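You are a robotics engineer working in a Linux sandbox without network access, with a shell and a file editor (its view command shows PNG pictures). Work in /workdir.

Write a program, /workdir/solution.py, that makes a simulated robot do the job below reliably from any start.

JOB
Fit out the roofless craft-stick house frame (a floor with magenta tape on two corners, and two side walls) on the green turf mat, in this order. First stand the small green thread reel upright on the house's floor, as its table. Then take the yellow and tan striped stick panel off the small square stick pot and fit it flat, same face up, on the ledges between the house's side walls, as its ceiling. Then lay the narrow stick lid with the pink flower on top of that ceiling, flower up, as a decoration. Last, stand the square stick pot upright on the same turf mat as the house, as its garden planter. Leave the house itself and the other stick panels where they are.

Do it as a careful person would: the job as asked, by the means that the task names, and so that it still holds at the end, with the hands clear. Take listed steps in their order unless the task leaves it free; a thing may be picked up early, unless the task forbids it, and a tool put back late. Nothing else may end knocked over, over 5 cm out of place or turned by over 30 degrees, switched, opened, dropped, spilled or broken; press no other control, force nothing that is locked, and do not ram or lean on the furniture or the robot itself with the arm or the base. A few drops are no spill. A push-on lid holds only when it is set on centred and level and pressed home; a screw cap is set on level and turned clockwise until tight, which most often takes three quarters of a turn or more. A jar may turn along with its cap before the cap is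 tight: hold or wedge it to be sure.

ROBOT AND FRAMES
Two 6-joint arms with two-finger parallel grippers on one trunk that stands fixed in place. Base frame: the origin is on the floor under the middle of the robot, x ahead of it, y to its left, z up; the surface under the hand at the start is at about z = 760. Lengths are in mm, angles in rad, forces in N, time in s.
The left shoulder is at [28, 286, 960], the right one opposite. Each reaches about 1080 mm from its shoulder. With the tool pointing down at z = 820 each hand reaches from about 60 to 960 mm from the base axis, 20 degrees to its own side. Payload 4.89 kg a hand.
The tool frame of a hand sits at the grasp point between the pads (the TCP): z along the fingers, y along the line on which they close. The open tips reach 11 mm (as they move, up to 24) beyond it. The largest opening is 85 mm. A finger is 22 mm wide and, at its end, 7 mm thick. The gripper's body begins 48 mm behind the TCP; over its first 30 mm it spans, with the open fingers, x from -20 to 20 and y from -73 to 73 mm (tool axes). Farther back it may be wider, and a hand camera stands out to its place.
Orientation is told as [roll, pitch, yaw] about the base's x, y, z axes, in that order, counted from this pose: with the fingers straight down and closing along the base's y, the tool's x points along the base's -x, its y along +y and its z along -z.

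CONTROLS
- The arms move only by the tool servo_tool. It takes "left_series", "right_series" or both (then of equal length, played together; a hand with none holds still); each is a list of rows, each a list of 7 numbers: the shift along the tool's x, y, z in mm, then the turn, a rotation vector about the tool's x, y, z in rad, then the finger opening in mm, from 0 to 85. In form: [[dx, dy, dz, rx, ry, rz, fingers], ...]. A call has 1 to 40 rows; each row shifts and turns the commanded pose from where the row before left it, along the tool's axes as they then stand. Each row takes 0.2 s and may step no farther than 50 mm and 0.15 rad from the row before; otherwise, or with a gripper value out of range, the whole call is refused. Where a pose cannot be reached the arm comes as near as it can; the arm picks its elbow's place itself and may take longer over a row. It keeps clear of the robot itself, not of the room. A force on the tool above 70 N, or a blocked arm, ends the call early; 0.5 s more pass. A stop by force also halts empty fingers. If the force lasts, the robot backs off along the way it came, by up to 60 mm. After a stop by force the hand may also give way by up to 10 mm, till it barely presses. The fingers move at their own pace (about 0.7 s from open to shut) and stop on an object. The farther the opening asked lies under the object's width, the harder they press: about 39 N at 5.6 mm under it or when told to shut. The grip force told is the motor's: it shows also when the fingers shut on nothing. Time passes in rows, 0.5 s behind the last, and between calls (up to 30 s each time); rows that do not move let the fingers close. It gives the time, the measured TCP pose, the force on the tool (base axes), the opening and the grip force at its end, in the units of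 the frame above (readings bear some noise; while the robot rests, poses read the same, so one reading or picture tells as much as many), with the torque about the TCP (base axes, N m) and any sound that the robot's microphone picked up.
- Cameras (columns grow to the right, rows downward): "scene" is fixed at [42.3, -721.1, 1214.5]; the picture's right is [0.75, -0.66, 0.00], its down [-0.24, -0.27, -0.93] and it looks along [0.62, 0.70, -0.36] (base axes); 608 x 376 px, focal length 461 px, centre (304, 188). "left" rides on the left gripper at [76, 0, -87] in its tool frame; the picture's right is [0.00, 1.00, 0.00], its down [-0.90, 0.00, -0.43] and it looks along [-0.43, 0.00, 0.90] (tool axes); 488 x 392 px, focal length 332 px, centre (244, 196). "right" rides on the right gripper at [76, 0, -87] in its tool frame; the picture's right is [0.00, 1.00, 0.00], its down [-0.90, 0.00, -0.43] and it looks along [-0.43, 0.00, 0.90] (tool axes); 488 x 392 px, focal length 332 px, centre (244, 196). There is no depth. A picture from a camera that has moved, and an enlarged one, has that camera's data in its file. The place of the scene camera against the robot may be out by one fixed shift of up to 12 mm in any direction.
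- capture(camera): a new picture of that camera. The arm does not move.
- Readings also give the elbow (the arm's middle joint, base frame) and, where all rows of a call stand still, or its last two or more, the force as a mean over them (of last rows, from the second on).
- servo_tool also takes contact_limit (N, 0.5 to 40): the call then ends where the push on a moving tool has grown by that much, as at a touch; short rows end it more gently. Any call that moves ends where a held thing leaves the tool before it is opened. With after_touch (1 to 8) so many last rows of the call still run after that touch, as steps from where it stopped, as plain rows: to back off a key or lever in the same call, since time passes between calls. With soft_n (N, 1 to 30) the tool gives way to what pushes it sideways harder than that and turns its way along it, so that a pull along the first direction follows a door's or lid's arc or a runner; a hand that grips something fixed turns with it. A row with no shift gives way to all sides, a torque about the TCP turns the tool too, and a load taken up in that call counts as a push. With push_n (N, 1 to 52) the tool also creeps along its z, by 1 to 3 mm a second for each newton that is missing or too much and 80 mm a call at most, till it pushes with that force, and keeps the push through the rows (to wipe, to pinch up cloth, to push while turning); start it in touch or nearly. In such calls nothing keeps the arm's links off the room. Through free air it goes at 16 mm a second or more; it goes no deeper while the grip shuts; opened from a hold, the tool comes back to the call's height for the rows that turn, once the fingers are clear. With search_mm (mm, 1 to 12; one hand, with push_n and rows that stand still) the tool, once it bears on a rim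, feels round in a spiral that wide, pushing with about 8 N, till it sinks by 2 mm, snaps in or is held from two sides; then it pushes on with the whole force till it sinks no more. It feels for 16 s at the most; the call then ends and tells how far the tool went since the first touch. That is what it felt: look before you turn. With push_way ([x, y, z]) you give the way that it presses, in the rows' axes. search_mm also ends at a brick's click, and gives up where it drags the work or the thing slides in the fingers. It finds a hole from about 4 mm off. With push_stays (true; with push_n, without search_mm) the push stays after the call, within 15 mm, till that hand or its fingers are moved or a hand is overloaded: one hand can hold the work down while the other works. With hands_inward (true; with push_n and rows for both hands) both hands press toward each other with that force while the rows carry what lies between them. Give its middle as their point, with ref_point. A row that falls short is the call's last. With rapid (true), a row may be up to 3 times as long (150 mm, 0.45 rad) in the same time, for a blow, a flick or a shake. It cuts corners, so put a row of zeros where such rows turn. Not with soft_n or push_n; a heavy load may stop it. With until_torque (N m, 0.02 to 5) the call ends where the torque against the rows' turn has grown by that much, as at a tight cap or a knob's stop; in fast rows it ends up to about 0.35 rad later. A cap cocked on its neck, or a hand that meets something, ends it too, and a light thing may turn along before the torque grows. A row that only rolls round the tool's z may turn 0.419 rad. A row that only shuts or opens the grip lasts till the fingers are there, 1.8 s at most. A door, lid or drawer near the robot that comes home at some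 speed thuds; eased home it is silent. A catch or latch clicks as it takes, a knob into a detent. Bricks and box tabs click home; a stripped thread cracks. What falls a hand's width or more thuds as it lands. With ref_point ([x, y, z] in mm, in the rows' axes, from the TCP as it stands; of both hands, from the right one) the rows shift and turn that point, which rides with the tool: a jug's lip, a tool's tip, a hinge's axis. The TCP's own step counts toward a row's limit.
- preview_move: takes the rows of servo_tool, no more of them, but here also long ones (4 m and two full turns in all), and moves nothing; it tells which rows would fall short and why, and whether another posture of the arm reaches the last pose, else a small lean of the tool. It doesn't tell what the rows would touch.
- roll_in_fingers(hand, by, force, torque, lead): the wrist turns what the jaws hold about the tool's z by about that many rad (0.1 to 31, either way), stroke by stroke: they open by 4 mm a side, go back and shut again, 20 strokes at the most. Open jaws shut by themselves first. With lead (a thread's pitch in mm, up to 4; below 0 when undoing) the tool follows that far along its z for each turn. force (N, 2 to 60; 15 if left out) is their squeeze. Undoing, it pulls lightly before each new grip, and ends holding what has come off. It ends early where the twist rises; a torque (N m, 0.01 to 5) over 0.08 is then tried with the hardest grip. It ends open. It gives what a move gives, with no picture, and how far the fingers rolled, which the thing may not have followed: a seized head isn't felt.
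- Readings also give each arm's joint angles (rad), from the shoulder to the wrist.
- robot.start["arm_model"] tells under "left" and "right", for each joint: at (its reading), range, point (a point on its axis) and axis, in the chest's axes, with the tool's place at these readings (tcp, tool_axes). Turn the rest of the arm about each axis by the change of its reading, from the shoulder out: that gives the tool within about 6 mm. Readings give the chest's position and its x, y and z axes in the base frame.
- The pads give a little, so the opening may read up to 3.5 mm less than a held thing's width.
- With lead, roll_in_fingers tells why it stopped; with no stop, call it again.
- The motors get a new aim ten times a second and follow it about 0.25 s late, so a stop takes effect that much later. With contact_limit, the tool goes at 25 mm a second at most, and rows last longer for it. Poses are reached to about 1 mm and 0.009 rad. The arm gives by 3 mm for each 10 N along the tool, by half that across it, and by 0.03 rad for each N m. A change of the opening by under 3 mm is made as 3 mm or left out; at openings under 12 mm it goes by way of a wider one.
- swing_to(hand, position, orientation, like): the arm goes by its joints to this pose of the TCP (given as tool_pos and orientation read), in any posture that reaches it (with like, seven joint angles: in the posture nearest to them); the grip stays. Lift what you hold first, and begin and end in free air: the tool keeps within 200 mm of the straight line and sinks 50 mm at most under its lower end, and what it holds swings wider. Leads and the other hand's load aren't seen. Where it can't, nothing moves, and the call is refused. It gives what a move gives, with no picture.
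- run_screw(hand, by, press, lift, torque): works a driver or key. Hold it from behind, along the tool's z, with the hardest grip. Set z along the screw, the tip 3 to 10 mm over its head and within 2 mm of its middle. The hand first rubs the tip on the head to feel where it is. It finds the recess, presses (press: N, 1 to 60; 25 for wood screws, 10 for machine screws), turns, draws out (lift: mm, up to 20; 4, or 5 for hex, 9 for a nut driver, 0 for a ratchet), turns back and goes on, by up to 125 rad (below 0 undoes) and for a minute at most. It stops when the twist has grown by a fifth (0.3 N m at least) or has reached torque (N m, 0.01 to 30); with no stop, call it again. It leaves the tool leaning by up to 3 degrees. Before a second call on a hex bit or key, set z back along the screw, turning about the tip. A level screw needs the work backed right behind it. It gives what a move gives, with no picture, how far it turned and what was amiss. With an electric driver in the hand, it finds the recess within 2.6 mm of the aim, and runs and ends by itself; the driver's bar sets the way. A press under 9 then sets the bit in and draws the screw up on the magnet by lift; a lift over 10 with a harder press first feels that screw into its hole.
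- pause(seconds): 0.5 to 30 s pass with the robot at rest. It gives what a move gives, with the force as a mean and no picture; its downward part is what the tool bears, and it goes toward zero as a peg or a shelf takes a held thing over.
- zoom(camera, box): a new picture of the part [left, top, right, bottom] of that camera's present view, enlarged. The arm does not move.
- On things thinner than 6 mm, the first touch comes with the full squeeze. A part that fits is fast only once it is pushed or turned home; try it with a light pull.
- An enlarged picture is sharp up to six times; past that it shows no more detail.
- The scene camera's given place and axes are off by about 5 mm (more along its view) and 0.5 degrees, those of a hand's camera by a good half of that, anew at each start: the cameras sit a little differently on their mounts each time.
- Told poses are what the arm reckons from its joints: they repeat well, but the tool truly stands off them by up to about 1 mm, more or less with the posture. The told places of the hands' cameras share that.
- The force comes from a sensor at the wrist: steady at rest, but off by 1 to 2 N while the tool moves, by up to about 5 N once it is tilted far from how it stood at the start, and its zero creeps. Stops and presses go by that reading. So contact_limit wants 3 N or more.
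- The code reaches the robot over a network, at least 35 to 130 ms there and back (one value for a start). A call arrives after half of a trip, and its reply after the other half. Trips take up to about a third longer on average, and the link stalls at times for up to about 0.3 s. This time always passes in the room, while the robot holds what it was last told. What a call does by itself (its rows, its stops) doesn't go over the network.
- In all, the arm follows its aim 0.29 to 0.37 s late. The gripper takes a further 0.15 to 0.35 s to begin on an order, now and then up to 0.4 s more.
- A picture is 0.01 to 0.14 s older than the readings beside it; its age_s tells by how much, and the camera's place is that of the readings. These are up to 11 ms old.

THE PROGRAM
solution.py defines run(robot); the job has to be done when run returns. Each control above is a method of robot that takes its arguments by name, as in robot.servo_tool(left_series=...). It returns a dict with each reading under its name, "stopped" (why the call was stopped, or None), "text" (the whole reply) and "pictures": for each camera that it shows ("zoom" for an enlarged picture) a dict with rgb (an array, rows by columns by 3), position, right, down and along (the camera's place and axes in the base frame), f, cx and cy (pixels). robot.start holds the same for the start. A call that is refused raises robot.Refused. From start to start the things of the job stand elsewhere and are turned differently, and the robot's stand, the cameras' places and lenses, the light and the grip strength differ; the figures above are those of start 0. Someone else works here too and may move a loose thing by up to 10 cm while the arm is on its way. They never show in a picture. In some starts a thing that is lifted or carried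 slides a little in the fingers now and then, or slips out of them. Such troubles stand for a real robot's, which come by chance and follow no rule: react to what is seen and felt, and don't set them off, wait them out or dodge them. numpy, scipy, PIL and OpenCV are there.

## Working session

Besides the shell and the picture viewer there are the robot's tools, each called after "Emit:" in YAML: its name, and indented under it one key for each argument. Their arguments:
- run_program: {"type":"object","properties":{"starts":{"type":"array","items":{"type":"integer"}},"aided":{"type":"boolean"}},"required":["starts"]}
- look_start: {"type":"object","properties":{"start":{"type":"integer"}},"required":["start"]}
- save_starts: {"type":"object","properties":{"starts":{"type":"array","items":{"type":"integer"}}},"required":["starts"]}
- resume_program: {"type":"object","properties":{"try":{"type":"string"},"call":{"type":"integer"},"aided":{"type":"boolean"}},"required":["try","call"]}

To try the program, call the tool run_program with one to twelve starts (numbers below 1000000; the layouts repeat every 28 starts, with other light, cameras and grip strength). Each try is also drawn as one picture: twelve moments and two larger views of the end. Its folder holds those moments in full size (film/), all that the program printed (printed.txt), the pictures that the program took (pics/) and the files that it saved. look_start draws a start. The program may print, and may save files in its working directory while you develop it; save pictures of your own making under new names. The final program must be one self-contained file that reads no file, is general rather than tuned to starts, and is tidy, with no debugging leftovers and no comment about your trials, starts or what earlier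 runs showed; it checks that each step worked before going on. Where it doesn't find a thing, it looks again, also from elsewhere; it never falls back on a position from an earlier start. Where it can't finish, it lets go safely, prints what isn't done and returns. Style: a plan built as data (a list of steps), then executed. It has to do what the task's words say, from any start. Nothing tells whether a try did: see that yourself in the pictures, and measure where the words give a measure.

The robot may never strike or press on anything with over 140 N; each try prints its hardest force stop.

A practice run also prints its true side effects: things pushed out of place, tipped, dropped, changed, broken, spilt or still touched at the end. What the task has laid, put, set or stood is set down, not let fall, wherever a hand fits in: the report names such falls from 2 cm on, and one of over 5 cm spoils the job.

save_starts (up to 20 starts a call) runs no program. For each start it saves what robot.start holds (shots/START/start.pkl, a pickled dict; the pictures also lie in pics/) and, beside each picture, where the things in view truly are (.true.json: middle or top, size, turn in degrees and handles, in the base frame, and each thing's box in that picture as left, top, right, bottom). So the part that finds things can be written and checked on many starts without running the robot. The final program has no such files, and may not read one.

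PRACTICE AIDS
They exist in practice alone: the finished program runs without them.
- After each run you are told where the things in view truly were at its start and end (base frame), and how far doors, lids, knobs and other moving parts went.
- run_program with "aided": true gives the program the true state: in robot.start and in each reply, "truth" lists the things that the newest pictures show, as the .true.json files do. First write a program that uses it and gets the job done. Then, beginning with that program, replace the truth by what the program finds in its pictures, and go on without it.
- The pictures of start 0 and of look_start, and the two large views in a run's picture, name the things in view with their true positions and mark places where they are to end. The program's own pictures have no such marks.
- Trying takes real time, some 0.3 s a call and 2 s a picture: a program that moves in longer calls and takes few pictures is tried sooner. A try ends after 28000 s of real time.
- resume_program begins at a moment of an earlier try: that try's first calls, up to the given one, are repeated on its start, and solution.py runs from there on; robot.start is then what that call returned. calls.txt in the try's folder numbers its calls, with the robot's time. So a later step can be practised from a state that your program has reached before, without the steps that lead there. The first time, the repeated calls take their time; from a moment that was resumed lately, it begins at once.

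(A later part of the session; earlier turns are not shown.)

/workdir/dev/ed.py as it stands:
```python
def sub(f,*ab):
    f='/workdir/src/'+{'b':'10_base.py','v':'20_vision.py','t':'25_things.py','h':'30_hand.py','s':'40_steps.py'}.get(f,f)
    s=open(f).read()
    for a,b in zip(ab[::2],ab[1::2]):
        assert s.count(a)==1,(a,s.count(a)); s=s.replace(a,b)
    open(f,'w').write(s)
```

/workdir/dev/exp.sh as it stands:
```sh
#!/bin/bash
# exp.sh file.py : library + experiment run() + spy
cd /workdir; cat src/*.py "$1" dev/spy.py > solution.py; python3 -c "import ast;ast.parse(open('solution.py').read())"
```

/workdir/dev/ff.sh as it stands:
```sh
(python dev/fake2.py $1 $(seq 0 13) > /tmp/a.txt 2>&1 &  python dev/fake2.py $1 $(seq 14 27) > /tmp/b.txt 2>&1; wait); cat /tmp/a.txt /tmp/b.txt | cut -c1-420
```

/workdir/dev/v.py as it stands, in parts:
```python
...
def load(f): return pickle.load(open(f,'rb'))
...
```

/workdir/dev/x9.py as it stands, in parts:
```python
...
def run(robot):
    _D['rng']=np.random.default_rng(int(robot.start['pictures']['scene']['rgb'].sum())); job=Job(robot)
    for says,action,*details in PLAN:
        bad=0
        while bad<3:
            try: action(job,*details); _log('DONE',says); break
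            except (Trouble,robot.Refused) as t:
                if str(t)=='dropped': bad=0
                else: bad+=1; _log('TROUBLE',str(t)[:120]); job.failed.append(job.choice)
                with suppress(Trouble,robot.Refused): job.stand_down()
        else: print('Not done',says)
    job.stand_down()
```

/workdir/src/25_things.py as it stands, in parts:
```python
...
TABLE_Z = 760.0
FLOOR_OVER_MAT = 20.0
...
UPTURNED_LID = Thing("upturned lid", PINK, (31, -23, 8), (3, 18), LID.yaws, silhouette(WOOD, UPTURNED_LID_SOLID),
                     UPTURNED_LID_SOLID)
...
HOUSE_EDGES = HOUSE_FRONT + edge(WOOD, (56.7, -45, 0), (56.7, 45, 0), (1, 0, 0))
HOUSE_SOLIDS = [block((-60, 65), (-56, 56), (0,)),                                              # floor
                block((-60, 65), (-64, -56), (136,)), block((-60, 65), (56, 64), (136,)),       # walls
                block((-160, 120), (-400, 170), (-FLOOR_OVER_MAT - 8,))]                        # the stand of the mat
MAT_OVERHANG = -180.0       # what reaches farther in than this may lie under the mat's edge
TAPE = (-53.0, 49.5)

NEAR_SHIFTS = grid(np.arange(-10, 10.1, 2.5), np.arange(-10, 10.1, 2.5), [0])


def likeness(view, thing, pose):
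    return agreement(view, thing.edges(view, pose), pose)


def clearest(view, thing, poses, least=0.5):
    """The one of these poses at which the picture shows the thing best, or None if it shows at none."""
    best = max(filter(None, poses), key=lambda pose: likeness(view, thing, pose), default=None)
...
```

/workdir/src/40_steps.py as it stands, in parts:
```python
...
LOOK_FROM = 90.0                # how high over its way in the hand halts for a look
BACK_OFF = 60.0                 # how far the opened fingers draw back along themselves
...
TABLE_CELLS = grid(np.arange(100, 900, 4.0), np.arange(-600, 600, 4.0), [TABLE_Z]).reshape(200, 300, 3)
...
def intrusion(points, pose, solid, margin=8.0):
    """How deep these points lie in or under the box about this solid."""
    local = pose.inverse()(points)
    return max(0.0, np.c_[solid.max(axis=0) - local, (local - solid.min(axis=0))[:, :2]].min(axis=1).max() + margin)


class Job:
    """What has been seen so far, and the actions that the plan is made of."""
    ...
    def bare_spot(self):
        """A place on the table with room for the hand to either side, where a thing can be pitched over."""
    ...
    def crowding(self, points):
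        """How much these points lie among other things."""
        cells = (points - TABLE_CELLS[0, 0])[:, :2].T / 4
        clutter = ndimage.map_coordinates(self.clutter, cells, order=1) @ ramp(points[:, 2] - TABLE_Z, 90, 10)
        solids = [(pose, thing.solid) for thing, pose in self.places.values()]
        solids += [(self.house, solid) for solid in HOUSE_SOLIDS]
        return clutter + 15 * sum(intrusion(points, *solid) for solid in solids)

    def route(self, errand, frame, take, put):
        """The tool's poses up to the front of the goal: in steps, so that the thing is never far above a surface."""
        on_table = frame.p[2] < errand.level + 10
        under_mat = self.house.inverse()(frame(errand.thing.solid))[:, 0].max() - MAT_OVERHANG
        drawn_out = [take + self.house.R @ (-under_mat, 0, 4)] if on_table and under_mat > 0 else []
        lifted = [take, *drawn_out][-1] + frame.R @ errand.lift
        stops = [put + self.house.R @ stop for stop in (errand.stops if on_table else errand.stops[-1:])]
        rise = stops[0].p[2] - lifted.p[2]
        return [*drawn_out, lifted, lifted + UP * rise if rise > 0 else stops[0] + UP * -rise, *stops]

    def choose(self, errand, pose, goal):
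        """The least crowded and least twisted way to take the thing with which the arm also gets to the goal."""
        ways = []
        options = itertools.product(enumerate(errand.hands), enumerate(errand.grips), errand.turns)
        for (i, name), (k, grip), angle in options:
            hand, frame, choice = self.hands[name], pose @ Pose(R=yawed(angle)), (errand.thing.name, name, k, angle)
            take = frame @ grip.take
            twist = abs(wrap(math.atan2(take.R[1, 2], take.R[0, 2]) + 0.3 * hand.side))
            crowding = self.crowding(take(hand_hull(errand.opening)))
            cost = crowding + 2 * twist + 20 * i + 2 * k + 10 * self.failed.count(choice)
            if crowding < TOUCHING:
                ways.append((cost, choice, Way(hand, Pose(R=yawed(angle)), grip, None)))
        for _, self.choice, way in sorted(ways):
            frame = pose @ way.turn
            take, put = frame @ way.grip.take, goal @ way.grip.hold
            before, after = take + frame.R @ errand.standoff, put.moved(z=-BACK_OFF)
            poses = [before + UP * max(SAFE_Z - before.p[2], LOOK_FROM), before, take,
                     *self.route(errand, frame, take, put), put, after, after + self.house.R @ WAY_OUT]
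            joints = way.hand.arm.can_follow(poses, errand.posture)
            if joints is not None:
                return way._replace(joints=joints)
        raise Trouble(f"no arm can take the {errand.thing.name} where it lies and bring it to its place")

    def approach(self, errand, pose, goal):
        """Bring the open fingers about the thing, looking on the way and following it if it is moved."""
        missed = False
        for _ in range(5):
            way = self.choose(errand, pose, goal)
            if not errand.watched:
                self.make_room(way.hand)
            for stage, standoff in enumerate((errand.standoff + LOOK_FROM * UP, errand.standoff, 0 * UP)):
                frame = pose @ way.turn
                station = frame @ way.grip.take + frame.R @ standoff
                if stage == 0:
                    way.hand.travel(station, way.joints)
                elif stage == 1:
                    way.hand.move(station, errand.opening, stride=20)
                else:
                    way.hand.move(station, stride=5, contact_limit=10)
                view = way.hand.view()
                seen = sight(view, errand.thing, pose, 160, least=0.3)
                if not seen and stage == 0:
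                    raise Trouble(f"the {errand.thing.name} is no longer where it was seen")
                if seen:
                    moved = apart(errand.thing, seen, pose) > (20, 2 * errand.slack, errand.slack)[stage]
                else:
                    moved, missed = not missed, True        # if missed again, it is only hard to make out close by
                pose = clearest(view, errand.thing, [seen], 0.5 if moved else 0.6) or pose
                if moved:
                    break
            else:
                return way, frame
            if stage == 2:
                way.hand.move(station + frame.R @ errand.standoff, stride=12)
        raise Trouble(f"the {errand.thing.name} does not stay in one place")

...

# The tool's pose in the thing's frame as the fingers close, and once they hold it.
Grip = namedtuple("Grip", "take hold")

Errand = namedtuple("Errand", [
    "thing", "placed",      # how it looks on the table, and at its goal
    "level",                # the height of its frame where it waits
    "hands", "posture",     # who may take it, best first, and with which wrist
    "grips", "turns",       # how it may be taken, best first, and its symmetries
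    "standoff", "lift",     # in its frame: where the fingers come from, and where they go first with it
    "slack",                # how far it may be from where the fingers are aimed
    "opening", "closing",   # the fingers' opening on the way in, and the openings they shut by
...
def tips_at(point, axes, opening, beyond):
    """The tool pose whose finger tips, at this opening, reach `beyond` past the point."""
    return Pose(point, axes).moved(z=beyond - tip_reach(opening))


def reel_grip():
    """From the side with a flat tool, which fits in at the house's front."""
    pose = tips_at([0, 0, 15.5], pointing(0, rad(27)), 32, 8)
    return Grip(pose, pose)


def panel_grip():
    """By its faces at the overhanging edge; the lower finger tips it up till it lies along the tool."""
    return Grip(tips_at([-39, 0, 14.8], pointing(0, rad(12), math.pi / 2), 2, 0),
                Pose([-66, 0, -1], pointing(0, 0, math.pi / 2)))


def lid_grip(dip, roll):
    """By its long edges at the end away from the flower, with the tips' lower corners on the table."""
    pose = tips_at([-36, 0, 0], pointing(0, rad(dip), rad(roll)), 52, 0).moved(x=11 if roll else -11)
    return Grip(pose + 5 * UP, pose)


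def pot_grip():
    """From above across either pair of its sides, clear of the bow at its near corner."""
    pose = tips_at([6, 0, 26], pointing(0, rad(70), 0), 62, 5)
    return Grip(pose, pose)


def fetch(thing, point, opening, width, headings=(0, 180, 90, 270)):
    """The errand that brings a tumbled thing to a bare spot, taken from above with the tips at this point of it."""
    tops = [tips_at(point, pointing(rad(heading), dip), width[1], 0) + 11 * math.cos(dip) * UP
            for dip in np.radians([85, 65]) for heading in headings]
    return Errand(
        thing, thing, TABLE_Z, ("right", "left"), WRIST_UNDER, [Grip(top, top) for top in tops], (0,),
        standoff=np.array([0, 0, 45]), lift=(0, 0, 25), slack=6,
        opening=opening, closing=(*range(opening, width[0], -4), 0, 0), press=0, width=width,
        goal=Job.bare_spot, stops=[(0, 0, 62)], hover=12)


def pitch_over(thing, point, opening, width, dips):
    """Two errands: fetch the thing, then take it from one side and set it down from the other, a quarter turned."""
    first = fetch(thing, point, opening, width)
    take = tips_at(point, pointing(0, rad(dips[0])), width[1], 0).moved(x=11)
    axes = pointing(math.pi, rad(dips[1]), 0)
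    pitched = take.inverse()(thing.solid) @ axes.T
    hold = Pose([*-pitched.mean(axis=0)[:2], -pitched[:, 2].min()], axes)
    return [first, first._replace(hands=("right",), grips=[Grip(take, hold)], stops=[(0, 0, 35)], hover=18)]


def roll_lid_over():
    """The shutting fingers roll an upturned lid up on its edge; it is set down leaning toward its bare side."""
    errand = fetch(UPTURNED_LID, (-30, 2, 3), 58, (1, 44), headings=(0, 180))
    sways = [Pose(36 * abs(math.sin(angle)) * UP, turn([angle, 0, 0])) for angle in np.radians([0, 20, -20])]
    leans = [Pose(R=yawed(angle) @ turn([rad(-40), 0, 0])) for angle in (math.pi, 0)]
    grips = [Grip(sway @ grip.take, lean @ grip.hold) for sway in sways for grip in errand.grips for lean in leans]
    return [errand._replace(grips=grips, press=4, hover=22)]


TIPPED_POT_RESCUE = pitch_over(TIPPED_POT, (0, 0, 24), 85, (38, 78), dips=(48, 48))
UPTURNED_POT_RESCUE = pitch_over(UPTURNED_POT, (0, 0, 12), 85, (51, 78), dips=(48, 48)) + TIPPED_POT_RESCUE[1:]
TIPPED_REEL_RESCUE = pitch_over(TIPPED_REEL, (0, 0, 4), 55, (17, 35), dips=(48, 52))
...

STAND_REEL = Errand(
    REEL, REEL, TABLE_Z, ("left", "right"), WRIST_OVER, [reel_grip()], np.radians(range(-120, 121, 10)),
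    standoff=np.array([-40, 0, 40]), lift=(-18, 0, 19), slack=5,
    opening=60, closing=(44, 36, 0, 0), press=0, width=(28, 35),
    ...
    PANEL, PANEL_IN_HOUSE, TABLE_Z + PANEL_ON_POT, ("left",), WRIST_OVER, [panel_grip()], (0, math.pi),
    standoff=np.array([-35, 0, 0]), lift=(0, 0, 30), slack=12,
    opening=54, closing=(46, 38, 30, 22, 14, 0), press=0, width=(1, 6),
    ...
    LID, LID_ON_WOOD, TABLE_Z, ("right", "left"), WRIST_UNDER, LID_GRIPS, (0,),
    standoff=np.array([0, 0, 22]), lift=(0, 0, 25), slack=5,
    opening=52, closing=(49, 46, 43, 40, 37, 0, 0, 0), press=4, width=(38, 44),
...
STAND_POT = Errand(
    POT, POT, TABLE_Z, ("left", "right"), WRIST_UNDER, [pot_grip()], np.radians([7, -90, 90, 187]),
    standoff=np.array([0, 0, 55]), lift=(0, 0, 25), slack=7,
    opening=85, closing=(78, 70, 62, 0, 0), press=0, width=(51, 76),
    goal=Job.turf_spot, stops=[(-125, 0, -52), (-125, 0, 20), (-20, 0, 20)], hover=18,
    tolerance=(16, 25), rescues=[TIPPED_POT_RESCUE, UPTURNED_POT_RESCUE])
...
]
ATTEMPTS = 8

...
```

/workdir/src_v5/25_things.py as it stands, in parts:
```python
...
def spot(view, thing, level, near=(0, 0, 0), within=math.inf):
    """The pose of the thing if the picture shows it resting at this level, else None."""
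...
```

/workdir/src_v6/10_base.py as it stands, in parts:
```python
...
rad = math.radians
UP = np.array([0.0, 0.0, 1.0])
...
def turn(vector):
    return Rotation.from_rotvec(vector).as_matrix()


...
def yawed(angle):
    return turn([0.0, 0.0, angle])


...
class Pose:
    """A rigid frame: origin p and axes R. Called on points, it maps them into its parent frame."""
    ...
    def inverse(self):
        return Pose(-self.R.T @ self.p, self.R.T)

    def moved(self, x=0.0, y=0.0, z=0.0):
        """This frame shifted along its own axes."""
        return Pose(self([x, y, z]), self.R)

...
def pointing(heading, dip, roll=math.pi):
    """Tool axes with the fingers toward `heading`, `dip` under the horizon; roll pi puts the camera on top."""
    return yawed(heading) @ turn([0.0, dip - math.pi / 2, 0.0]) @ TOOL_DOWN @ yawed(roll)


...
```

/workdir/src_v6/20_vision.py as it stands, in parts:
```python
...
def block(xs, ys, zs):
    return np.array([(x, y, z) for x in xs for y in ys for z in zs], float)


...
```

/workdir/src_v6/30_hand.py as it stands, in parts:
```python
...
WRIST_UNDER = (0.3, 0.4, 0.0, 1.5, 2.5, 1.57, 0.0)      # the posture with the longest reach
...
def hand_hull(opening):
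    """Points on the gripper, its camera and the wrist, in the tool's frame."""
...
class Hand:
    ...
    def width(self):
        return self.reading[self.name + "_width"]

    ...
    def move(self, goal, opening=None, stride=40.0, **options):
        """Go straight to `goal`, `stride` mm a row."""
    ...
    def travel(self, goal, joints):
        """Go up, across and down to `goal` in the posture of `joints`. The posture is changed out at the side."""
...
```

View /workdir/view/a.png

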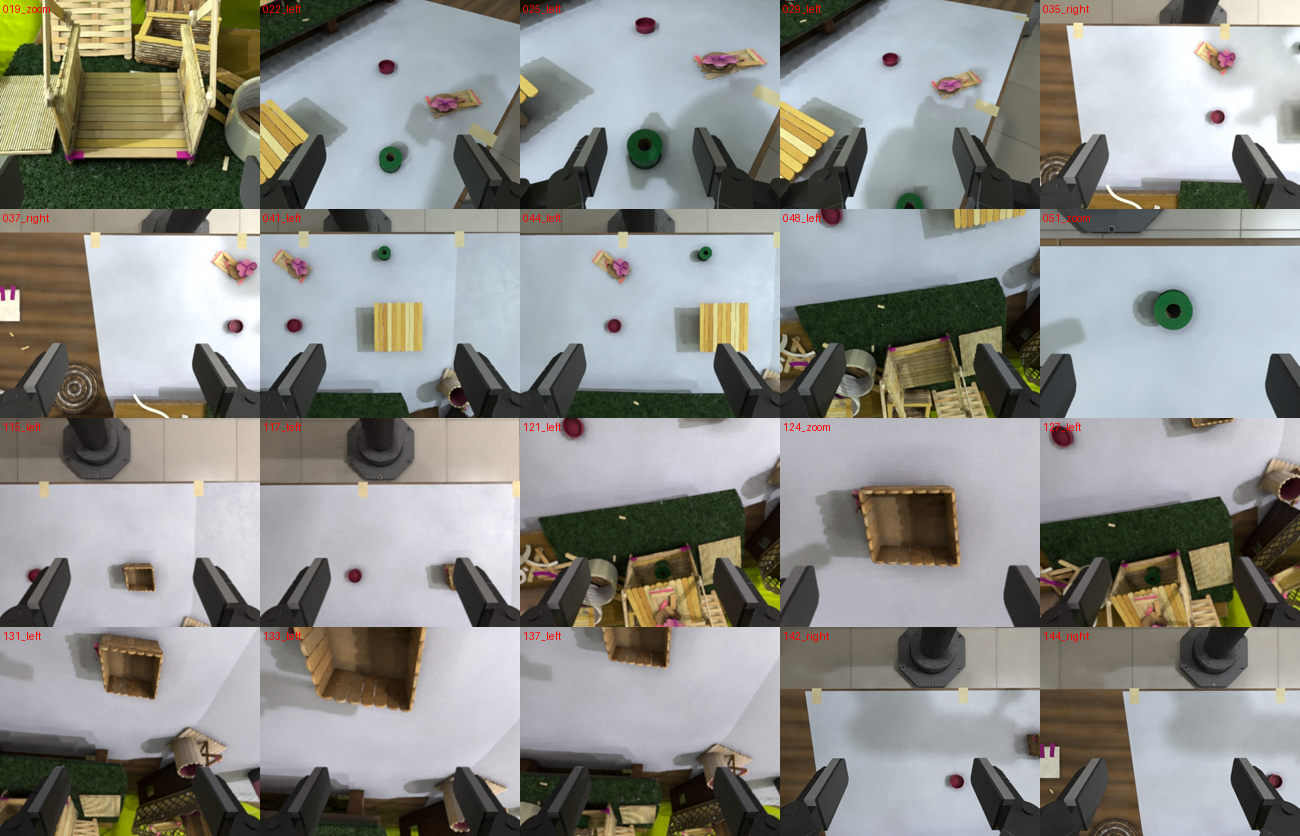

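```bash
cd /workdir && cp -r src src_v7 && python - <<'E'
exec(open('/workdir/dev/ed.py').read())
sub('t','''HOUSE_SOLIDS = [block((-60, 65), (-56, 56), (0,)),                                              # floor
                block((-60, 65), (-64, -56), (136,)), block((-60, 65), (56, 64), (136,)),       # walls
                block((-160, 120), (-400, 170), (-FLOOR_OVER_MAT - 8,))]                        # the stand of the mat
MAT_OVERHANG = -180.0       # what reaches farther in than this may lie under the mat's edge
TAPE = (-53.0, 49.5)
''','''TAPE = (-53.0, 49.5)

# The mat lies a little askew under the house, and juts out over its stand.
MAT = Pose(-FLOOR_OVER_MAT * UP, yawed(rad(-4.5)))
MAT_EDGE = -160.0
OBSTACLES = [(Pose(), block((-60, 65), (-56, 56), (-50, 0))),               # floor
             (Pose(), block((-60, 65), (-64, -56), (-50, 136))),            # walls
             (Pose(), block((-60, 65), (56, 64), (-50, 136))),
             (MAT, block((MAT_EDGE, 120), (-212, 158), (-26, -8))),         # mat
             (MAT, block((MAT_EDGE + 24, 120), (-410, 158), (-100, -8)))]   # stand
''')
sub('s','''    """How deep these points lie in or under the box about this solid."""
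    local = pose.inverse()(points)
    return max(0.0, np.c_[solid.max(axis=0) - local, (local - solid.min(axis=0))[:, :2]].min(axis=1).max() + margin)
''','''    """How deep these points lie in the box about this solid."""
    local = pose.inverse()(points)
    return max(0.0, np.c_[solid.max(axis=0) - local, local - solid.min(axis=0)].min(axis=1).max() + margin)
''',
'''        solids = [(pose, thing.solid) for thing, pose in self.places.values()]
        solids += [(self.house, solid) for solid in HOUSE_SOLIDS]
''','''        solids = [(pose, np.r_[thing.solid, thing.solid - 100 * UP]) for thing, pose in self.places.values()]
        solids += [(self.house @ pose, solid) for pose, solid in OBSTACLES]
''',
'''        under_mat = self.house.inverse()(frame(errand.thing.solid))[:, 0].max() - MAT_OVERHANG
''','''        under_mat = (self.house @ MAT).inverse()(frame(errand.thing.solid))[:, 0].max() - MAT_EDGE + 15
''',
'''            before, after = take + frame.R @ errand.standoff, put.moved(z=-BACK_OFF)
''','''            before, after = frame @ way.grip.before, put.moved(z=-BACK_OFF)
''',
'''            for stage, standoff in enumerate((errand.standoff + LOOK_FROM * UP, errand.standoff, 0 * UP)):
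                frame = pose @ way.turn
                station = frame @ way.grip.take + frame.R @ standoff
                if stage == 0:
                    way.hand.travel(station, way.joints)
                elif stage == 1:
                    way.hand.move(station, errand.opening, stride=20)
                else:
                    way.hand.move(station, stride=5, contact_limit=10)
''','''            for stage in range(3):
                frame = pose @ way.turn
                if stage == 0:
                    way.hand.travel(frame @ way.grip.before + LOOK_FROM * UP, way.joints)
                elif stage == 1:
                    way.hand.move(frame @ way.grip.before, errand.opening, stride=20)
                else:
                    way.hand.move(frame @ way.grip.take, stride=5, contact_limit=10)
''',
'''way.hand.move(station + frame.R @ errand.standoff, stride=12)''','''way.hand.move(frame @ way.grip.before, stride=12)''',
'''# The tool's pose in the thing's frame as the fingers close, and once they hold it.
Grip = namedtuple("Grip", "take hold")''','''# The tool's pose in the thing's frame before the fingers go in, as they close, and once they hold it.
Grip = namedtuple("Grip", "before take hold")''',
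'''    "standoff", "lift",     # in its frame: where the fingers come from, and where they go first with it
''','''    "lift",                 # in its frame: where the fingers go first with it
''',
'''    pose = tips_at([0, 0, 15.5], pointing(0, rad(27)), 32, 8)
    return Grip(pose, pose)
''','''    pose = tips_at([0, 0, 15.5], pointing(0, rad(27)), 32, 8)
    return Grip(pose + (-40, 0, 40), pose, pose)
''',
'''    return Grip(tips_at([-39, 0, 14.8], pointing(0, rad(12), math.pi / 2), 2, 0),
                Pose([-66, 0, -1], pointing(0, 0, math.pi / 2)))
''','''    pose = tips_at([-39, 0, 14.8], pointing(0, rad(12), math.pi / 2), 2, 0)
    return Grip(pose + (-35, 0, 0), pose, Pose([-66, 0, -1], pointing(0, 0, math.pi / 2)))
''',
'''    return Grip(pose + 5 * UP, pose)
''','''    return Grip(pose + 27 * UP, pose + 5 * UP, pose)
''',
'''def pot_grip():
    """From above across either pair of its sides, clear of the bow at its near corner."""
    pose = tips_at([6, 0, 26], pointing(0, rad(70), 0), 62, 5)
    return Grip(pose, pose)
''','''def straight_in(pose):
    return Grip(pose.moved(z=-55), pose, pose)


def pot_grip(dip, roll):
    """Across either pair of its sides, clear of the bow at its near corner."""
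    return straight_in(tips_at([6, 0, 26], pointing(0, rad(dip), rad(roll)), 62, 5))
''',
'''def fetch(thing, point, opening, width, headings=(0, 180, 90, 270)):
    """The errand that brings a tumbled thing to a bare spot, taken from above with the tips at this point of it."""
    tops = [tips_at(point, pointing(rad(heading), dip), width[1], 0) + 11 * math.cos(dip) * UP
            for dip in np.radians([85, 65]) for heading in headings]
    return Errand(
        thing, thing, TABLE_Z, ("right", "left"), WRIST_UNDER, [Grip(top, top) for top in tops], (0,),
        standoff=np.array([0, 0, 45]), lift=(0, 0, 25), slack=6,
''','''def fetch(thing, point, opening, width, headings, slants):
    """The errand that brings a tumbled thing to a bare spot. A slant is a dip, and how far short of `point` it ends."""
    grips = [straight_in(tips_at(point, pointing(rad(heading), rad(dip)), width[1], -short) + 11 * math.cos(rad(dip)) * UP)
             for dip, short in slants for heading in headings]
    return Errand(
        thing, thing, TABLE_Z, ("right", "left"), WRIST_UNDER, grips, (0,),
        lift=(0, 0, 25), slack=6,
''',
'''    first = fetch(thing, point, opening, width)
''','''    first = fetch(thing, point, opening, width, (0, 180, 90, 270), SLANTS)
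''',
'''    return [first, first._replace(hands=("right",), grips=[Grip(take, hold)], stops=[(0, 0, 35)], hover=18)]
''','''    return [first._replace(turns=(0, math.pi)),
            first._replace(hands=("right",), grips=[Grip(take + 45 * UP, take, hold)], stops=[(0, 0, 35)], hover=18)]
''',
'''    errand = fetch(UPTURNED_LID, (-30, 2, 3), 58, (1, 44), headings=(0, 180))
''','''    errand = fetch(UPTURNED_LID, (-30, 2, 3), 58, (1, 44), (0, 180), SLANTS[:2])
''',
'''    grips = [Grip(sway @ grip.take, lean @ grip.hold) for sway in sways for grip in errand.grips for lean in leans]
''','''    grips = [Grip(sway @ grip.before, sway @ grip.take, lean @ grip.hold)
             for sway in sways for grip in errand.grips for lean in leans]
''',
'''TIPPED_POT_RESCUE = pitch''','''SLANTS = ((85, 0), (65, 0), (45, 0), (40, 12))
TIPPED_POT_RESCUE = pitch''',
'''    standoff=np.array([-40, 0, 40]), lift''','''    lift''',
'''    standoff=np.array([-35, 0, 0]), lift''','''    lift''',
'''    standoff=np.array([0, 0, 22]), lift''','''    lift''',
'''    standoff=np.array([0, 0, 55]), lift''','''    lift''',
'''WRIST_UNDER, [pot_grip()], np''','''WRIST_UNDER, POT_GRIPS, np''',
'''
STAND_REEL = Errand(''','''POT_GRIPS = [pot_grip(*how) for how in ((85, 0), (70, 0), (45, 180))]

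STAND_REEL = Errand(''',
'''stops=[(-125, 0, -52), (-125, 0, 20), (-20, 0, 20)], hover=18''','''stops=[(-175, 0, -52), (-175, 0, 20)], hover=18''',
'ATTEMPTS = 8','ATTEMPTS = 15')
E
cat > dev/y1.py <<'E'
import sys,pickle,glob,types,time
exec(''.join(open(f).read() for f in sorted(glob.glob('/workdir/src/*.py'))))
np.set_printoptions(precision=0,suppress=True)
st=pickle.load(open(sorted(glob.glob('/workdir/shots/*/start.pkl'))[0],'rb'))
job=Job(types.SimpleNamespace(start=st)); rng=np.random.default_rng(0)
what={'tpot':TIPPED_POT_RESCUE[0],'upot':UPTURNED_POT_RESCUE[0],'pot':STAND_POT,'treel':TIPPED_REEL_RESCUE[0]}[sys.argv[1]]
for H in ([845,-12,857],[895,38,857],[945,88,857]):
    job.house=Pose(H,yawed(rad(4.5))); job.clutter=(TABLE_CELLS[...,0]>H[0]-165)*1.0
    goal=job.house@(Pose([-107,97,-20]) if what is STAND_POT else job.bare_spot())
    for depth in (-20,0,12,24):
        out=[]
        for yaw in range(-90,90,15):
            p=Pose([0,H[1]+80,760],yawed(rad(yaw))); p.p[0]=H[0]-160+depth-p(what.thing.solid)[:,0].max()
            try: w=job.choose(what,p,goal); out.append(f"{w.hand.name[0]}{[i for i,g in enumerate(what.grips) if g is w.grip][0]//(1 if what is STAND_POT else 4)}:{job.crowding((p@w.turn@w.grip.take)(hand_hull(what.opening))):3.0f}")
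            except Trouble: out.append('  --  ')
        print(H[0],f'{depth:3d}',*out)
E
(python dev/y1.py tpot > /tmp/1.txt & python dev/y1.py pot > /tmp/2.txt; wait); cat /tmp/1.txt; echo; cat /tmp/2.txt
```

```text
845 -20 r0:  0 r0:  0 r0: 12 r1:  0 r0:  0 r0:  0 r0:  0 r0:  0 l0:  0 r1:  0 r0:  0 r0:  0
845   0 r0:  0 r0:  8 l2:  0 r3: 49 r2:  0 r1:  0 r0:  0 r1:  0 l2:  0 r3: 49 r2:  0 r0:  8
845  12 r0:  0 r2:  0 l3: 51   --   r3:110 r3:  7 r2:  1 r3:  7 l3:110   --   r3: 51 r2:  0
845  24 r2:  2 r3: 70   --     --     --   r3:111 r2: 87 r3:111   --     --     --   r3: 70
895 -20 r0:  0 r0:  0 r0: 12 r1:  0 r0:  0 r0:  0 r0:  0 r0:  0 l0:  0 r1:  0 r0:  0 r0:  0
895   0 r0:  0 r0:  8 l2:  0 r3: 49 r2:  0 r1:  0 r0:  0 r1:  0 l2:  0 r3: 49 r2:  0 r0:  8
895  12 r0:  0 r2:  0 l3: 51   --   r3:110 r3:  7 r2:  2 r3:  7 l3:110   --   r3: 51 r2:  0
895  24 r2:  2 r3: 71   --     --     --   r3:111 r2: 88 r3:111   --     --     --   r3: 71
945 -20 r0:  0 r0:  0 l0:  0 r1:  0 r1:  0 r1:  0 r1:  0 r0:  0 l0:  0 r1:  0 r1:  0 r1:  0
945   0 r1:  0 r1:  0 l2:  0 l3: 49 r2:  0 r1:  0 r1:  0 r1:  0 l2:  0 l3: 49 r2:  0 r1:  0
945  12 r1:  0 r2:  0 l3: 51   --   r3:110 r3:  7 r2:  1 r3:  7 l3:110   --   l3: 51 r2:  0
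945  24 r2:  2 r3: 70   --     --     --   r3:111 r2: 87 r3:111   --     --     --   r3: 70

845 -20 l0:  0 l0:  0 l0:  0 l0:  0 l0:  0 l0:  0 l0:  0 l0:  0 l1:  0 l2:  0 l0:  0 l0:  0
845   0 l0:  0 l0:  0 l2:  0 l2:  0 l1:  0 l0:  0 l1:  0 l2:  0 l2: 60   --   r2:  0 l1:  0
845  12 l0:  0 l2:  0 l2: 19   --   r2:  1 l1:  0 l2:  1 l2: 54   --     --   r2:116 r2:  1
845  24 l2:  2 l2:  2   --     --   r2:125 r2:  2 l2:105   --     --     --     --   r2: 95
895 -20 l0:  0 l0:  0 l0:  0 l0:  0 l0:  0 l0:  0 l0:  0 l0:  0 l1:  0 l2:  0 l0:  0 l0:  0
895   0 l0:  0 l0:  0 l2:  0 l2:  0 l1:  0 l0:  0 l1:  0 l2:  0 l2: 61   --   l2:  0 l1:  0
895  12 l0:  0 l2:  0 l2: 20   --   r2:  1 l1:  1 l2:  1 l2: 55   --     --   l2:117 r2:  1
895  24 l2:  3 l2:  2   --     --   r2:126 r2:  3 l2:107   --     --     --     --   r2: 96
945 -20 l0:  0 l0:  0 l0:  0 l0:  0 l0:  0 l0:  0 l0:  0 l0:  0 l1:  0 l2:  0 l0:  0 l0:  0
945   0 l0:  0 l0:  0 l2:  0 l2:  0 l1:  0 l0:  0 l1:  0 l2:  0 l2: 60   --   l2:  0 l1:  0
945  12 l0:  0 l2:  0 l2: 19   --   l2:  1 l1:  0 l2:  1 l2: 54   --     --   l2:116 r2:  1
945  24 r2:  2 l2:  2   --     --   l2:125 r2:  2 l2:105   --     --     --     --   r2: 95
```

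```bash
cd /workdir && python - <<'E'
exec(open('/workdir/dev/ed.py').read())
sub('s','stops=[(-175, 0, -52), (-175, 0, 20)], hover=18','stops=[(-175, 0, -52), (-175, 0, 20), (-20, 0, 20)], hover=18',
'''    grips = [straight_in(tips_at(point, pointing(rad(heading), rad(dip)), width[1], -short) + 11 * math.cos(rad(dip)) * UP)
             for dip, short in slants for heading in headings]
''','''    grips = [straight_in(tips_at(point, pointing(heading, dip), width[1], -short) + 11 * math.cos(dip) * UP)
             for dip, short in slants for heading in np.radians(headings)]
''',
'''SLANTS = ((85, 0), (65, 0), (45, 0), (40, 12))
''','''SLANTS = ((rad(85), 0), (rad(65), 0), (rad(45), 0), (rad(40), 12))      # the flat ones reach under the mat's edge
''')
E
awk 'length>120' src/*.py; grep -n "HOUSE_SOLIDS\|standoff" dev/fake2.py dev/spy.py | cut -c1-120; bash dev/ff.sh 0 | cut -c1-150 | sed -n '1,28p' | awk '{print}' | head -28
```

```text
0 587 re:l-20 pa:l0 li:r125/0 po:l-90  | LwallL/pot 5 [742.  62. 880.]
1 593 re:l-20 pa:l0 li:r21/0 po:l-90  | LwallL/pot 5 [792. 112. 880.]
2 624 re:l-20 pa:l0 li:r-166/2 po:l-90  | LwallL/pot 5 [842. 112. 874.]
3 578 re:l-50 pa:l0 li:r-136/0 po:l-90  | LwallL/pot 5 [792. 112. 880.]
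4 581 re:l10 pa:l0 li:r156/0 po:l-90  | LwallL/pot 5 [742. 162. 895.]
5 626 re:l-20 pa:l0 li:r86/2 po:l-90  | LwallL/pot 5 [842. 112. 874.]
6 576 re:l-60 pa:l0 li:r-50/0 po:l-90  | LwallL/pot 5 [742. 112. 880.]
7 607 re:l0 pa:l0 li:r22/0 po:l-90  | LwallL/pot 5 [792. 112. 880.]
8 595 re:l-20 pa:l0 li:r31/0 po:l-90  | LwallL/pot 5 [742. 112. 880.]
9 587 re:l-40 pa:l0 li:r137/0 po:l-90  | LwallL/pot 5 [792. 112. 880.]
10 622 re:l-20 pa:l0 li:r-119/2 po:l-90  | LwallL/pot 5 [842. 112. 874.]
11 620 re:l-20 pa:l0 li:r165/2 po:l-90  | LwallL/pot 5 [842. 112. 874.]
12 618 re:r10 pa:l0 li:r42/1 po:l-90  | cap/reel 1 [ 648. -187.  783.] | LwallL/pot 5 [842.  62. 880.]
13 602 re:l-20 pa:l0 li:r38/0 po:l-90  | LwallL/pot 5 [792. 112. 880.]
14 585 re:l-10 pa:l0 li:r-168/0 po:l-90  | LwallL/pot 5 [792. 112. 880.]
15 574 re:l-20 pa:l0 li:r-78/0 po:l-90  | LwallL/pot 5 [742. 112. 880.]
16 593 re:l-20 pa:l0 li:r81/0 po:l-90  | LwallL/pot 5 [792. 112. 880.]
17 586 re:l-20 pa:l0 li:r-49/5 po:l-90  | LwallL/pot 5 [842. 162. 895.]
18 580 re:l-20 pa:l0 li:r-99/0 po:l-90  | LwallL/pot 5 [792.  62. 880.]
19 584 re:l-20 pa:l0 li:r-47/0 po:l-90  | LwallL/pot 5 [792. 112. 880.]
20 585 re:l-20 pa:l0 li:r118/0 po:l-90  | LwallL/pot 5 [792. 112. 880.]
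21 575 re:l0 pa:l0 li:r-54/0 po:l-90  | LwallL/pot 5 [792. 112. 880.]
22 587 re:l-20 pa:l0 li:r91/0 po:l-90  | LwallL/pot 5 [792. 112. 880.]
23 602 re:r0 pa:l0 li:r129/1 po:l-90  | LwallL/pot 5 [842.  62. 880.]
24 589 re:l-70 pa:l0 li:r174/0 po:l-90  | LwallL/pot 5 [792.  62. 880.]
25 594 re:l-20 pa:l0 li:r57/0 po:l-90  | LwallL/pot 5 [742. 162. 895.]
26 583 re:l-20 pa:l0 li:r-128/0 po:l-90  | LwallL/pot 5 [792. 112. 880.]
27 586 re:l-30 pa:l0 li:r138/0 po:l-90  | LwallL/pot 5 [792. 112. 880.]
```

```bash
cd /workdir && sed -e "s/^DROPS={[^}]*}/DROPS={'pot':2}/" -e "s/'pot':\[[^]]*\]/'pot':[(4,.52,.72)]/" -e "s/for says,action,\*details in PLAN:/for says,action,*details in [PLAN[i] for i in (0,1,3,5)]:/" -e "s/while bad<3/while bad<4/" dev/x9.py > dev/x10.py && head -3 dev/x10.py | cut -c1-200 && bash dev/exp.sh dev/x10.py
```

```text
# drop things on purpose in the exposed part of their route
DROPS={'pot':2}; _D={'at':None,'rng':None,'bad':0}
```

Emit:
run_program:
  starts: [2,4,7,12,17,18]
  aided: true

```text
start 2: the program ran to its end; ended at 237 s after 140 calls; force stops 0; side effects: none; picture: runs/041_start2/film.png
truly, at the start (base frame, mm): green thread reel middle [534.0, 214.0, 770.0], turned -7.0 degrees; house frame floor top [945.0, 38.0, 857.0], turned -86.0 degrees; striped stick panel middle [652.0, 180.0, 807.0], turned -90.0 degrees; house frame ledges top [945.0, 38.0, 928.0], turned -86.0 degrees; flower lid middle [629.0, -315.0, 773.0], turned -160.0 degrees; top of the striped panel top [652.0, 180.0, 809.0], turned -90.0 degrees; square stick pot middle [651.0, 180.0, 783.0], turned -90.0 degrees; green turf mat middle [928.0, 13.0, 833.0], turned -90.0 degrees; roof panel middle [1022.0, -191.0, 895.0],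 turned -109.0 degrees; maroon bottle cap middle [650.0, -80.0, 766.0], turned -90.0 degrees; pen stand with a star middle [809.0, 342.0, 802.0], turned -114.0 degrees; braided stick pot middle [904.0, 393.0, 887.0], turned -90.0 degrees; white tape liner middle [835.0, -293.0, 832.0], its own corners [[841.0, -269.0, 831.0], [799.0, -342.0, 829.0], [818.0, -327.0, 831.0], [877.0, -255.0, 837.0]], 100% lying open
truly, at the end (base frame, mm): green thread reel middle [534.0, 214.0, 770.0], turned -7.0 degrees; house frame floor top [945.0, 38.0, 857.0], turned -86.0 degrees; striped stick panel middle [652.0, 180.0, 807.0], turned -90.0 degrees; house frame ledges top [945.0, 38.0, 928.0], turned -86.0 degrees; flower lid middle [629.0, -315.0, 773.0], turned -160.0 degrees; top of the striped panel top [652.0, 180.0, 809.0], turned -90.0 degrees; square stick pot middle [651.0, 180.0, 783.0], turned -90.0 degrees; green turf mat middle [928.0, 13.0, 833.0], turned -90.0 degrees; roof panel middle [1022.0, -191.0, 895.0], turned -109.0 degrees; purple tape piece middle [569.0, -651.0, 764.0], turned -95.0 degrees; purple tape piece middle [571.0, -677.0, 764.0], turned -86.0 degrees; purple tape piece middle [568.0, -703.0, 764.0], turned -92.0 degrees; tape board middle [600.0, -690.0, 761.0], turned -90.0 degrees; purple tape piece middle [570.0, -729.0, 764.0], turned -83.0 degrees; wood chip middle [710.0, -620.0, 761.0], turned -70.0 degrees; wood chip middle [465.0, -775.0, 761.0], turned -30.0 degrees
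truly, parts that move: bead box lid turns from 0 (shut) to 150 (open) degrees: -0 at the start, -0 to -0 on the way, -0 at the end
Not done fit the panel on the ledges
Not done stand the pot on the turf mat

start 4: the program ran to its end; ended at 242 s after 145 calls; force stops 0; side effects: none; picture: runs/041_start4/film.png
truly, at the start (base frame, mm): green thread reel middle [446.0, 259.0, 770.0], turned 94.0 degrees; house frame floor top [845.0, 88.0, 857.0], turned -85.0 degrees; striped stick panel middle [552.0, 230.0, 807.0], turned -90.0 degrees; house frame ledges top [845.0, 88.0, 928.0], turned -85.0 degrees; flower lid middle [427.0, -227.0, 773.0], turned 162.0 degrees; top of the striped panel top [552.0, 230.0, 809.0], turned -90.0 degrees; square stick pot middle [551.0, 230.0, 783.0], turned -90.0 degrees; green turf mat middle [828.0, 63.0, 833.0], turned -90.0 degrees; roof panel middle [922.0, -141.0, 895.0], turned -109.0 degrees; pen stand with a star middle [709.0, 392.0, 802.0], turned -114.0 degrees; braided stick pot middle [803.0, 443.0, 887.0], turned -90.0 degrees; olive lattice basket middle [840.0, 395.0, 857.0], turned -122.0 degrees; skewer panel middle [847.0, 207.0, 840.0], turned -83.0 degrees; pink-lined stick pot middle [864.0, 423.0, 883.0], turned -90.0 degrees; maroon bottle cap middle [550.0, -30.0, 766.0], turned -90.0 degrees; wood chip middle [710.0, 30.0, 838.0], turned -115.0 degrees
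truly, at the end (base frame, mm): green thread reel middle [446.0, 259.0, 770.0], turned 94.0 degrees; house frame floor top [845.0, 88.0, 857.0], turned -85.0 degrees; striped stick panel middle [552.0, 230.0, 807.0], turned -90.0 degrees; house frame ledges top [845.0, 88.0, 928.0], turned -85.0 degrees; flower lid middle [427.0, -227.0, 773.0], turned 162.0 degrees; top of the striped panel top [552.0, 230.0, 809.0], turned -90.0 degrees; square stick pot middle [551.0, 230.0, 783.0], turned -90.0 degrees; green turf mat middle [828.0, 63.0, 833.0], turned -90.0 degrees; roof panel middle [922.0, -141.0, 895.0], turned -109.0 degrees; purple tape piece middle [469.0, -601.0, 764.0], turned -95.0 degrees; purple tape piece middle [471.0, -627.0, 764.0], turned -86.0 degrees; tape board middle [500.0, -640.0, 761.0], turned -90.0 degrees; wood chip middle [575.0, -605.0, 761.0], turned -140.0 degrees; purple tape piece middle [468.0, -653.0, 764.0], turned -92.0 degrees; wood chip middle [610.0, -570.0, 761.0], turned -70.0 degrees; purple tape piece middle [470.0, -679.0, 764.0], turned -83.0 degrees
truly, parts that move: bead box lid turns from 0 (shut) to 150 (open) degrees: -0 at the start, -0 to -0 on the way, -0 at the end
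Not done fit the panel on the ledges
Not done stand the pot on the turf mat

start 7: the program ran to its end; ended at 459 s after 274 calls; force stops 0; side effects: none; picture: runs/041_start7/film.png
truly, at the start (base frame, mm): green thread reel middle [412.0, -101.0, 770.0], turned -96.0 degrees; house frame floor top [895.0, 38.0, 857.0], turned -86.0 degrees; striped stick panel middle [602.0, 180.0, 807.0], turned -90.0 degrees; house frame ledges top [895.0, 38.0, 928.0], turned -86.0 degrees; flower lid middle [615.0, -239.0, 773.0], turned 28.0 degrees; top of the striped panel top [602.0, 180.0, 809.0], turned -90.0 degrees; square stick pot middle [601.0, 180.0, 783.0], turned -90.0 degrees; green turf mat middle [878.0, 13.0, 833.0], turned -90.0 degrees; roof panel middle [972.0, -191.0, 895.0], turned -109.0 degrees; maroon bottle cap middle [600.0, -80.0, 766.0], turned -90.0 degrees; white tape liner middle [785.0, -293.0, 832.0], its own corners [[791.0, -269.0, 831.0], [749.0, -342.0, 829.0], [768.0, -327.0, 831.0], [827.0, -255.0, 837.0]], 100% lying open; white tape liner middle [821.0, -259.0, 834.0], its own corners [[791.0, -222.0, 834.0], [841.0, -301.0, 830.0], [851.0, -296.0, 833.0], [815.0, -234.0, 839.0]], 100% lying open; pen stand with a star middle [759.0, 342.0, 802.0], turned -114.0 degrees; white tape liner middle [837.0, -218.0, 838.0], its own corners [[837.0, -184.0, 837.0], [820.0, -246.0, 836.0], [842.0, -229.0, 838.0], [843.0, -182.0, 838.0]], 100% lying open; white tape liner middle [838.0, -294.0, 831.0], its own corners [[834.0, -286.0, 831.0], [816.0, -312.0, 831.0], [865.0, -292.0, 832.0], [866.0, -282.0, 830.0]], 100% lying open; craft stick middle [845.0, -241.0, 831.0], turned -40.0 degrees
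truly, at the end (base frame, mm): green thread reel middle [412.0, -101.0, 770.0], turned -96.0 degrees; house frame floor top [895.0, 38.0, 857.0], turned -86.0 degrees; striped stick panel middle [896.0, 37.0, 930.0], turned -86.0 degrees; house frame ledges top [895.0, 38.0, 928.0], turned -86.0 degrees; flower lid middle [615.0, -239.0, 773.0], turned 28.0 degrees; top of the striped panel top [896.0, 37.0, 932.0], turned -86.0 degrees; square stick pot middle [794.0, 116.0, 860.0], turned -93.0 degrees; green turf mat middle [878.0, 13.0, 833.0], turned -90.0 degrees; roof panel middle [972.0, -191.0, 895.0], turned -109.0 degrees; purple tape piece middle [519.0, -651.0, 764.0], turned -95.0 degrees; purple tape piece middle [521.0, -677.0, 764.0], turned -86.0 degrees; tape board middle [550.0, -690.0, 761.0], turned -90.0 degrees; purple tape piece middle [518.0, -703.0, 764.0], turned -92.0 degrees; wood chip middle [625.0, -655.0, 761.0], turned -140.0 degrees; wood chip middle [660.0, -620.0, 761.0], turned -70.0 degrees; purple tape piece middle [520.0, -729.0, 764.0], turned -83.0 degrees
truly, parts that move: bead box lid turns from 0 (shut) to 150 (open) degrees: -0 at the start, -0 to -0 on the way, -0 at the end

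start 12: the program ran to its end; ended at 605 s after 365 calls; force stops 0; side effects: square pot tipped; picture: runs/041_start12/film.png
truly, at the start (base frame, mm): green thread reel middle [662.0, -185.0, 770.0], turned -58.0 degrees; house frame floor top [945.0, -12.0, 857.0], turned -86.0 degrees; striped stick panel middle [652.0, 130.0, 807.0], turned -90.0 degrees; house frame ledges top [945.0, -12.0, 928.0], turned -86.0 degrees; flower lid middle [582.0, -328.0, 773.0], turned 48.0 degrees; top of the striped panel top [652.0, 130.0, 809.0], turned -90.0 degrees; square stick pot middle [651.0, 130.0, 783.0], turned -90.0 degrees; green turf mat middle [928.0, -37.0, 833.0], turned -90.0 degrees; roof panel middle [1022.0, -241.0, 895.0], turned -109.0 degrees; pen stand with a star middle [809.0, 292.0, 802.0], turned -114.0 degrees; braided stick pot middle [904.0, 343.0, 887.0], turned -90.0 degrees; olive lattice basket middle [940.0, 295.0, 857.0], turned -122.0 degrees; pink-lined stick pot middle [965.0, 323.0, 883.0], turned -90.0 degrees; skewer panel middle [947.0, 107.0, 840.0], turned -83.0 degrees; maroon bottle cap middle [650.0, -130.0, 766.0], turned -90.0 degrees; wood chip middle [810.0, -70.0, 838.0], turned -115.0 degrees
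truly, at the end (base frame, mm): green thread reel middle [662.0, -185.0, 770.0], turned -58.0 degrees; house frame floor top [945.0, -12.0, 857.0], turned -86.0 degrees; striped stick panel middle [943.0, -13.0, 930.0], turned -85.0 degrees; house frame ledges top [945.0, -12.0, 928.0], turned -86.0 degrees; flower lid middle [582.0, -328.0, 773.0], turned 48.0 degrees; top of the striped panel top [943.0, -13.0, 932.0], turned -85.0 degrees; square stick pot middle [456.0, -55.0, 793.0], turned -126.0 degrees; green turf mat middle [928.0, -37.0, 833.0], turned -90.0 degrees; roof panel middle [1022.0, -241.0, 895.0], turned -109.0 degrees; purple tape piece middle [569.0, -701.0, 764.0], turned -95.0 degrees; purple tape piece middle [571.0, -727.0, 764.0], turned -86.0 degrees; purple tape piece middle [568.0, -753.0, 764.0], turned -92.0 degrees; tape board middle [600.0, -740.0, 761.0], turned -90.0 degrees; purple tape piece middle [570.0, -779.0, 764.0], turned -83.0 degrees; wood chip middle [710.0, -670.0, 761.0], turned -70.0 degrees; round jute trivet middle [812.0, -542.0, 763.0], turned -90.0 degrees
truly, parts that move: bead box lid turns from 0 (shut) to 150 (open) degrees: -0 at the start, -0 to -0 on the way, -0 at the end
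Not done stand the pot on the turf mat

start 17: the program ran to its end; ended at 344 s after 214 calls; force stops 0; side effects: none; picture: runs/041_start17/film.png
truly, at the start (base frame, mm): green thread reel middle [554.0, -36.0, 770.0], turned 3.0 degrees; striped stick panel middle [652.0, 230.0, 807.0], turned -90.0 degrees; flower lid middle [614.0, -320.0, 773.0], turned -43.0 degrees; top of the striped panel top [652.0, 230.0, 809.0], turned -90.0 degrees; square stick pot middle [651.0, 230.0, 783.0], turned -90.0 degrees; green turf mat middle [928.0, 63.0, 833.0], turned -90.0 degrees; roof panel middle [1022.0, -141.0, 895.0], turned -109.0 degrees; white tape liner middle [835.0, -243.0, 832.0], its own corners [[841.0, -219.0, 831.0], [799.0, -292.0, 829.0], [818.0, -277.0, 831.0], [877.0, -205.0, 837.0]], 100% lying open; maroon bottle cap middle [650.0, -30.0, 766.0], turned -90.0 degrees; white tape liner middle [871.0, -209.0, 834.0], its own corners [[841.0, -172.0, 834.0], [891.0, -251.0, 830.0], [901.0, -246.0, 833.0], [865.0, -184.0, 839.0]], 100% lying open; white tape liner middle [887.0, -168.0, 838.0], its own corners [[887.0, -134.0, 837.0], [870.0, -196.0, 836.0], [892.0, -179.0, 838.0], [893.0, -132.0, 838.0]], 100% lying open; braided stick pot middle [904.0, 443.0, 887.0], turned -90.0 degrees; white tape liner middle [888.0, -244.0, 831.0], its own corners [[884.0, -236.0, 831.0], [866.0, -262.0, 831.0], [915.0, -242.0, 832.0], [917.0, -232.0, 830.0]], 100% lying open; pen stand with a star middle [809.0, 392.0, 802.0], turned -114.0 degrees; bead box lid middle [906.0, -281.0, 857.0], turned to -0.0 degrees (shut 0.0, open 150.0); craft stick middle [895.0, -191.0, 831.0], turned -40.0 degrees
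truly, at the end (base frame, mm): green thread reel middle [554.0, -36.0, 770.0], turned 3.0 degrees; striped stick panel middle [945.0, 89.0, 930.0], turned -85.0 degrees; flower lid middle [614.0, -320.0, 773.0], turned -43.0 degrees; top of the striped panel top [945.0, 89.0, 932.0], turned -85.0 degrees; square stick pot middle [843.0, 175.0, 860.0], turned -93.0 degrees; green turf mat middle [928.0, 63.0, 833.0], turned -90.0 degrees; roof panel middle [1022.0, -141.0, 895.0], turned -109.0 degrees; purple tape piece middle [569.0, -601.0, 764.0], turned -95.0 degrees; purple tape piece middle [571.0, -627.0, 764.0], turned -86.0 degrees; purple tape piece middle [568.0, -653.0, 764.0], turned -92.0 degrees; tape board middle [600.0, -640.0, 761.0], turned -90.0 degrees; purple tape piece middle [570.0, -679.0, 764.0], turned -83.0 degrees; wood chip middle [465.0, -725.0, 761.0], turned -30.0 degrees; wood chip middle [710.0, -570.0, 761.0], turned -70.0 degrees; craft stick middle [545.0, -765.0, 761.0], turned -52.0 degrees; craft stick middle [498.0, -810.0, 761.0], turned -96.0 degrees
truly, parts that move: bead box lid turns from 0 (shut) to 150 (open) degrees: -0 at the start, -0 to -0 on the way, -0 at the end

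start 18: the program ran to its end; ended at 896 s after 533 calls; force stops 0; side effects: none; picture: runs/041_start18/film.png
truly, at the start (base frame, mm): green thread reel middle [519.0, -135.0, 770.0], turned 72.0 degrees; house frame floor top [895.0, -12.0, 857.0], turned -86.0 degrees; striped stick panel middle [602.0, 130.0, 807.0], turned -90.0 degrees; house frame ledges top [895.0, -12.0, 928.0], turned -86.0 degrees; flower lid middle [564.0, -257.0, 773.0], turned -93.0 degrees; top of the striped panel top [602.0, 130.0, 809.0], turned -90.0 degrees; square stick pot middle [601.0, 130.0, 783.0], turned -90.0 degrees; green turf mat middle [878.0, -37.0, 833.0], turned -90.0 degrees; roof panel middle [972.0, -241.0, 895.0], turned -109.0 degrees; maroon bottle cap middle [600.0, -130.0, 766.0], turned -90.0 degrees; braided stick pot middle [854.0, 343.0, 887.0], turned -90.0 degrees; pen stand with a star middle [759.0, 292.0, 802.0], turned -114.0 degrees; white tape liner middle [785.0, -343.0, 832.0], its own corners [[791.0, -319.0, 831.0], [749.0, -392.0, 829.0], [768.0, -377.0, 831.0], [827.0, -305.0, 837.0]], 100% lying open; white tape liner middle [821.0, -309.0, 834.0], its own corners [[791.0, -272.0, 834.0], [841.0, -351.0, 830.0], [851.0, -346.0, 833.0], [814.0, -284.0, 839.0]], 100% lying open; olive lattice basket middle [890.0, 295.0, 857.0], turned -122.0 degrees; pink-lined stick pot middle [915.0, 323.0, 883.0], turned -90.0 degrees
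truly, at the end (base frame, mm): green thread reel middle [519.0, -135.0, 770.0], turned 72.0 degrees; house frame floor top [895.0, -12.0, 857.0], turned -85.0 degrees; striped stick panel middle [895.0, -12.0, 930.0], turned -86.0 degrees; house frame ledges top [895.0, -12.0, 928.0], turned -85.0 degrees; flower lid middle [564.0, -257.0, 773.0], turned -93.0 degrees; top of the striped panel top [895.0, -12.0, 932.0], turned -86.0 degrees; square stick pot middle [477.0, 7.0, 783.0], turned 10.0 degrees; green turf mat middle [878.0, -37.0, 833.0], turned -90.0 degrees; roof panel middle [972.0, -241.0, 895.0], turned -109.0 degrees; purple tape piece middle [519.0, -701.0, 764.0], turned -95.0 degrees; purple tape piece middle [521.0, -727.0, 764.0], turned -86.0 degrees; tape board middle [550.0, -740.0, 761.0], turned -90.0 degrees; wood chip middle [660.0, -670.0, 761.0], turned -70.0 degrees; wood chip middle [625.0, -705.0, 761.0], turned -140.0 degrees; purple tape piece middle [518.0, -753.0, 764.0], turned -92.0 degrees; purple tape piece middle [520.0, -779.0, 764.0], turned -83.0 degrees
truly, parts that move: bead box lid turns from 0 (shut) to 150 (open) degrees: -0 at the start, -0 to -0 on the way, -0 at the end
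Not done stand the pot on the turf mat
```

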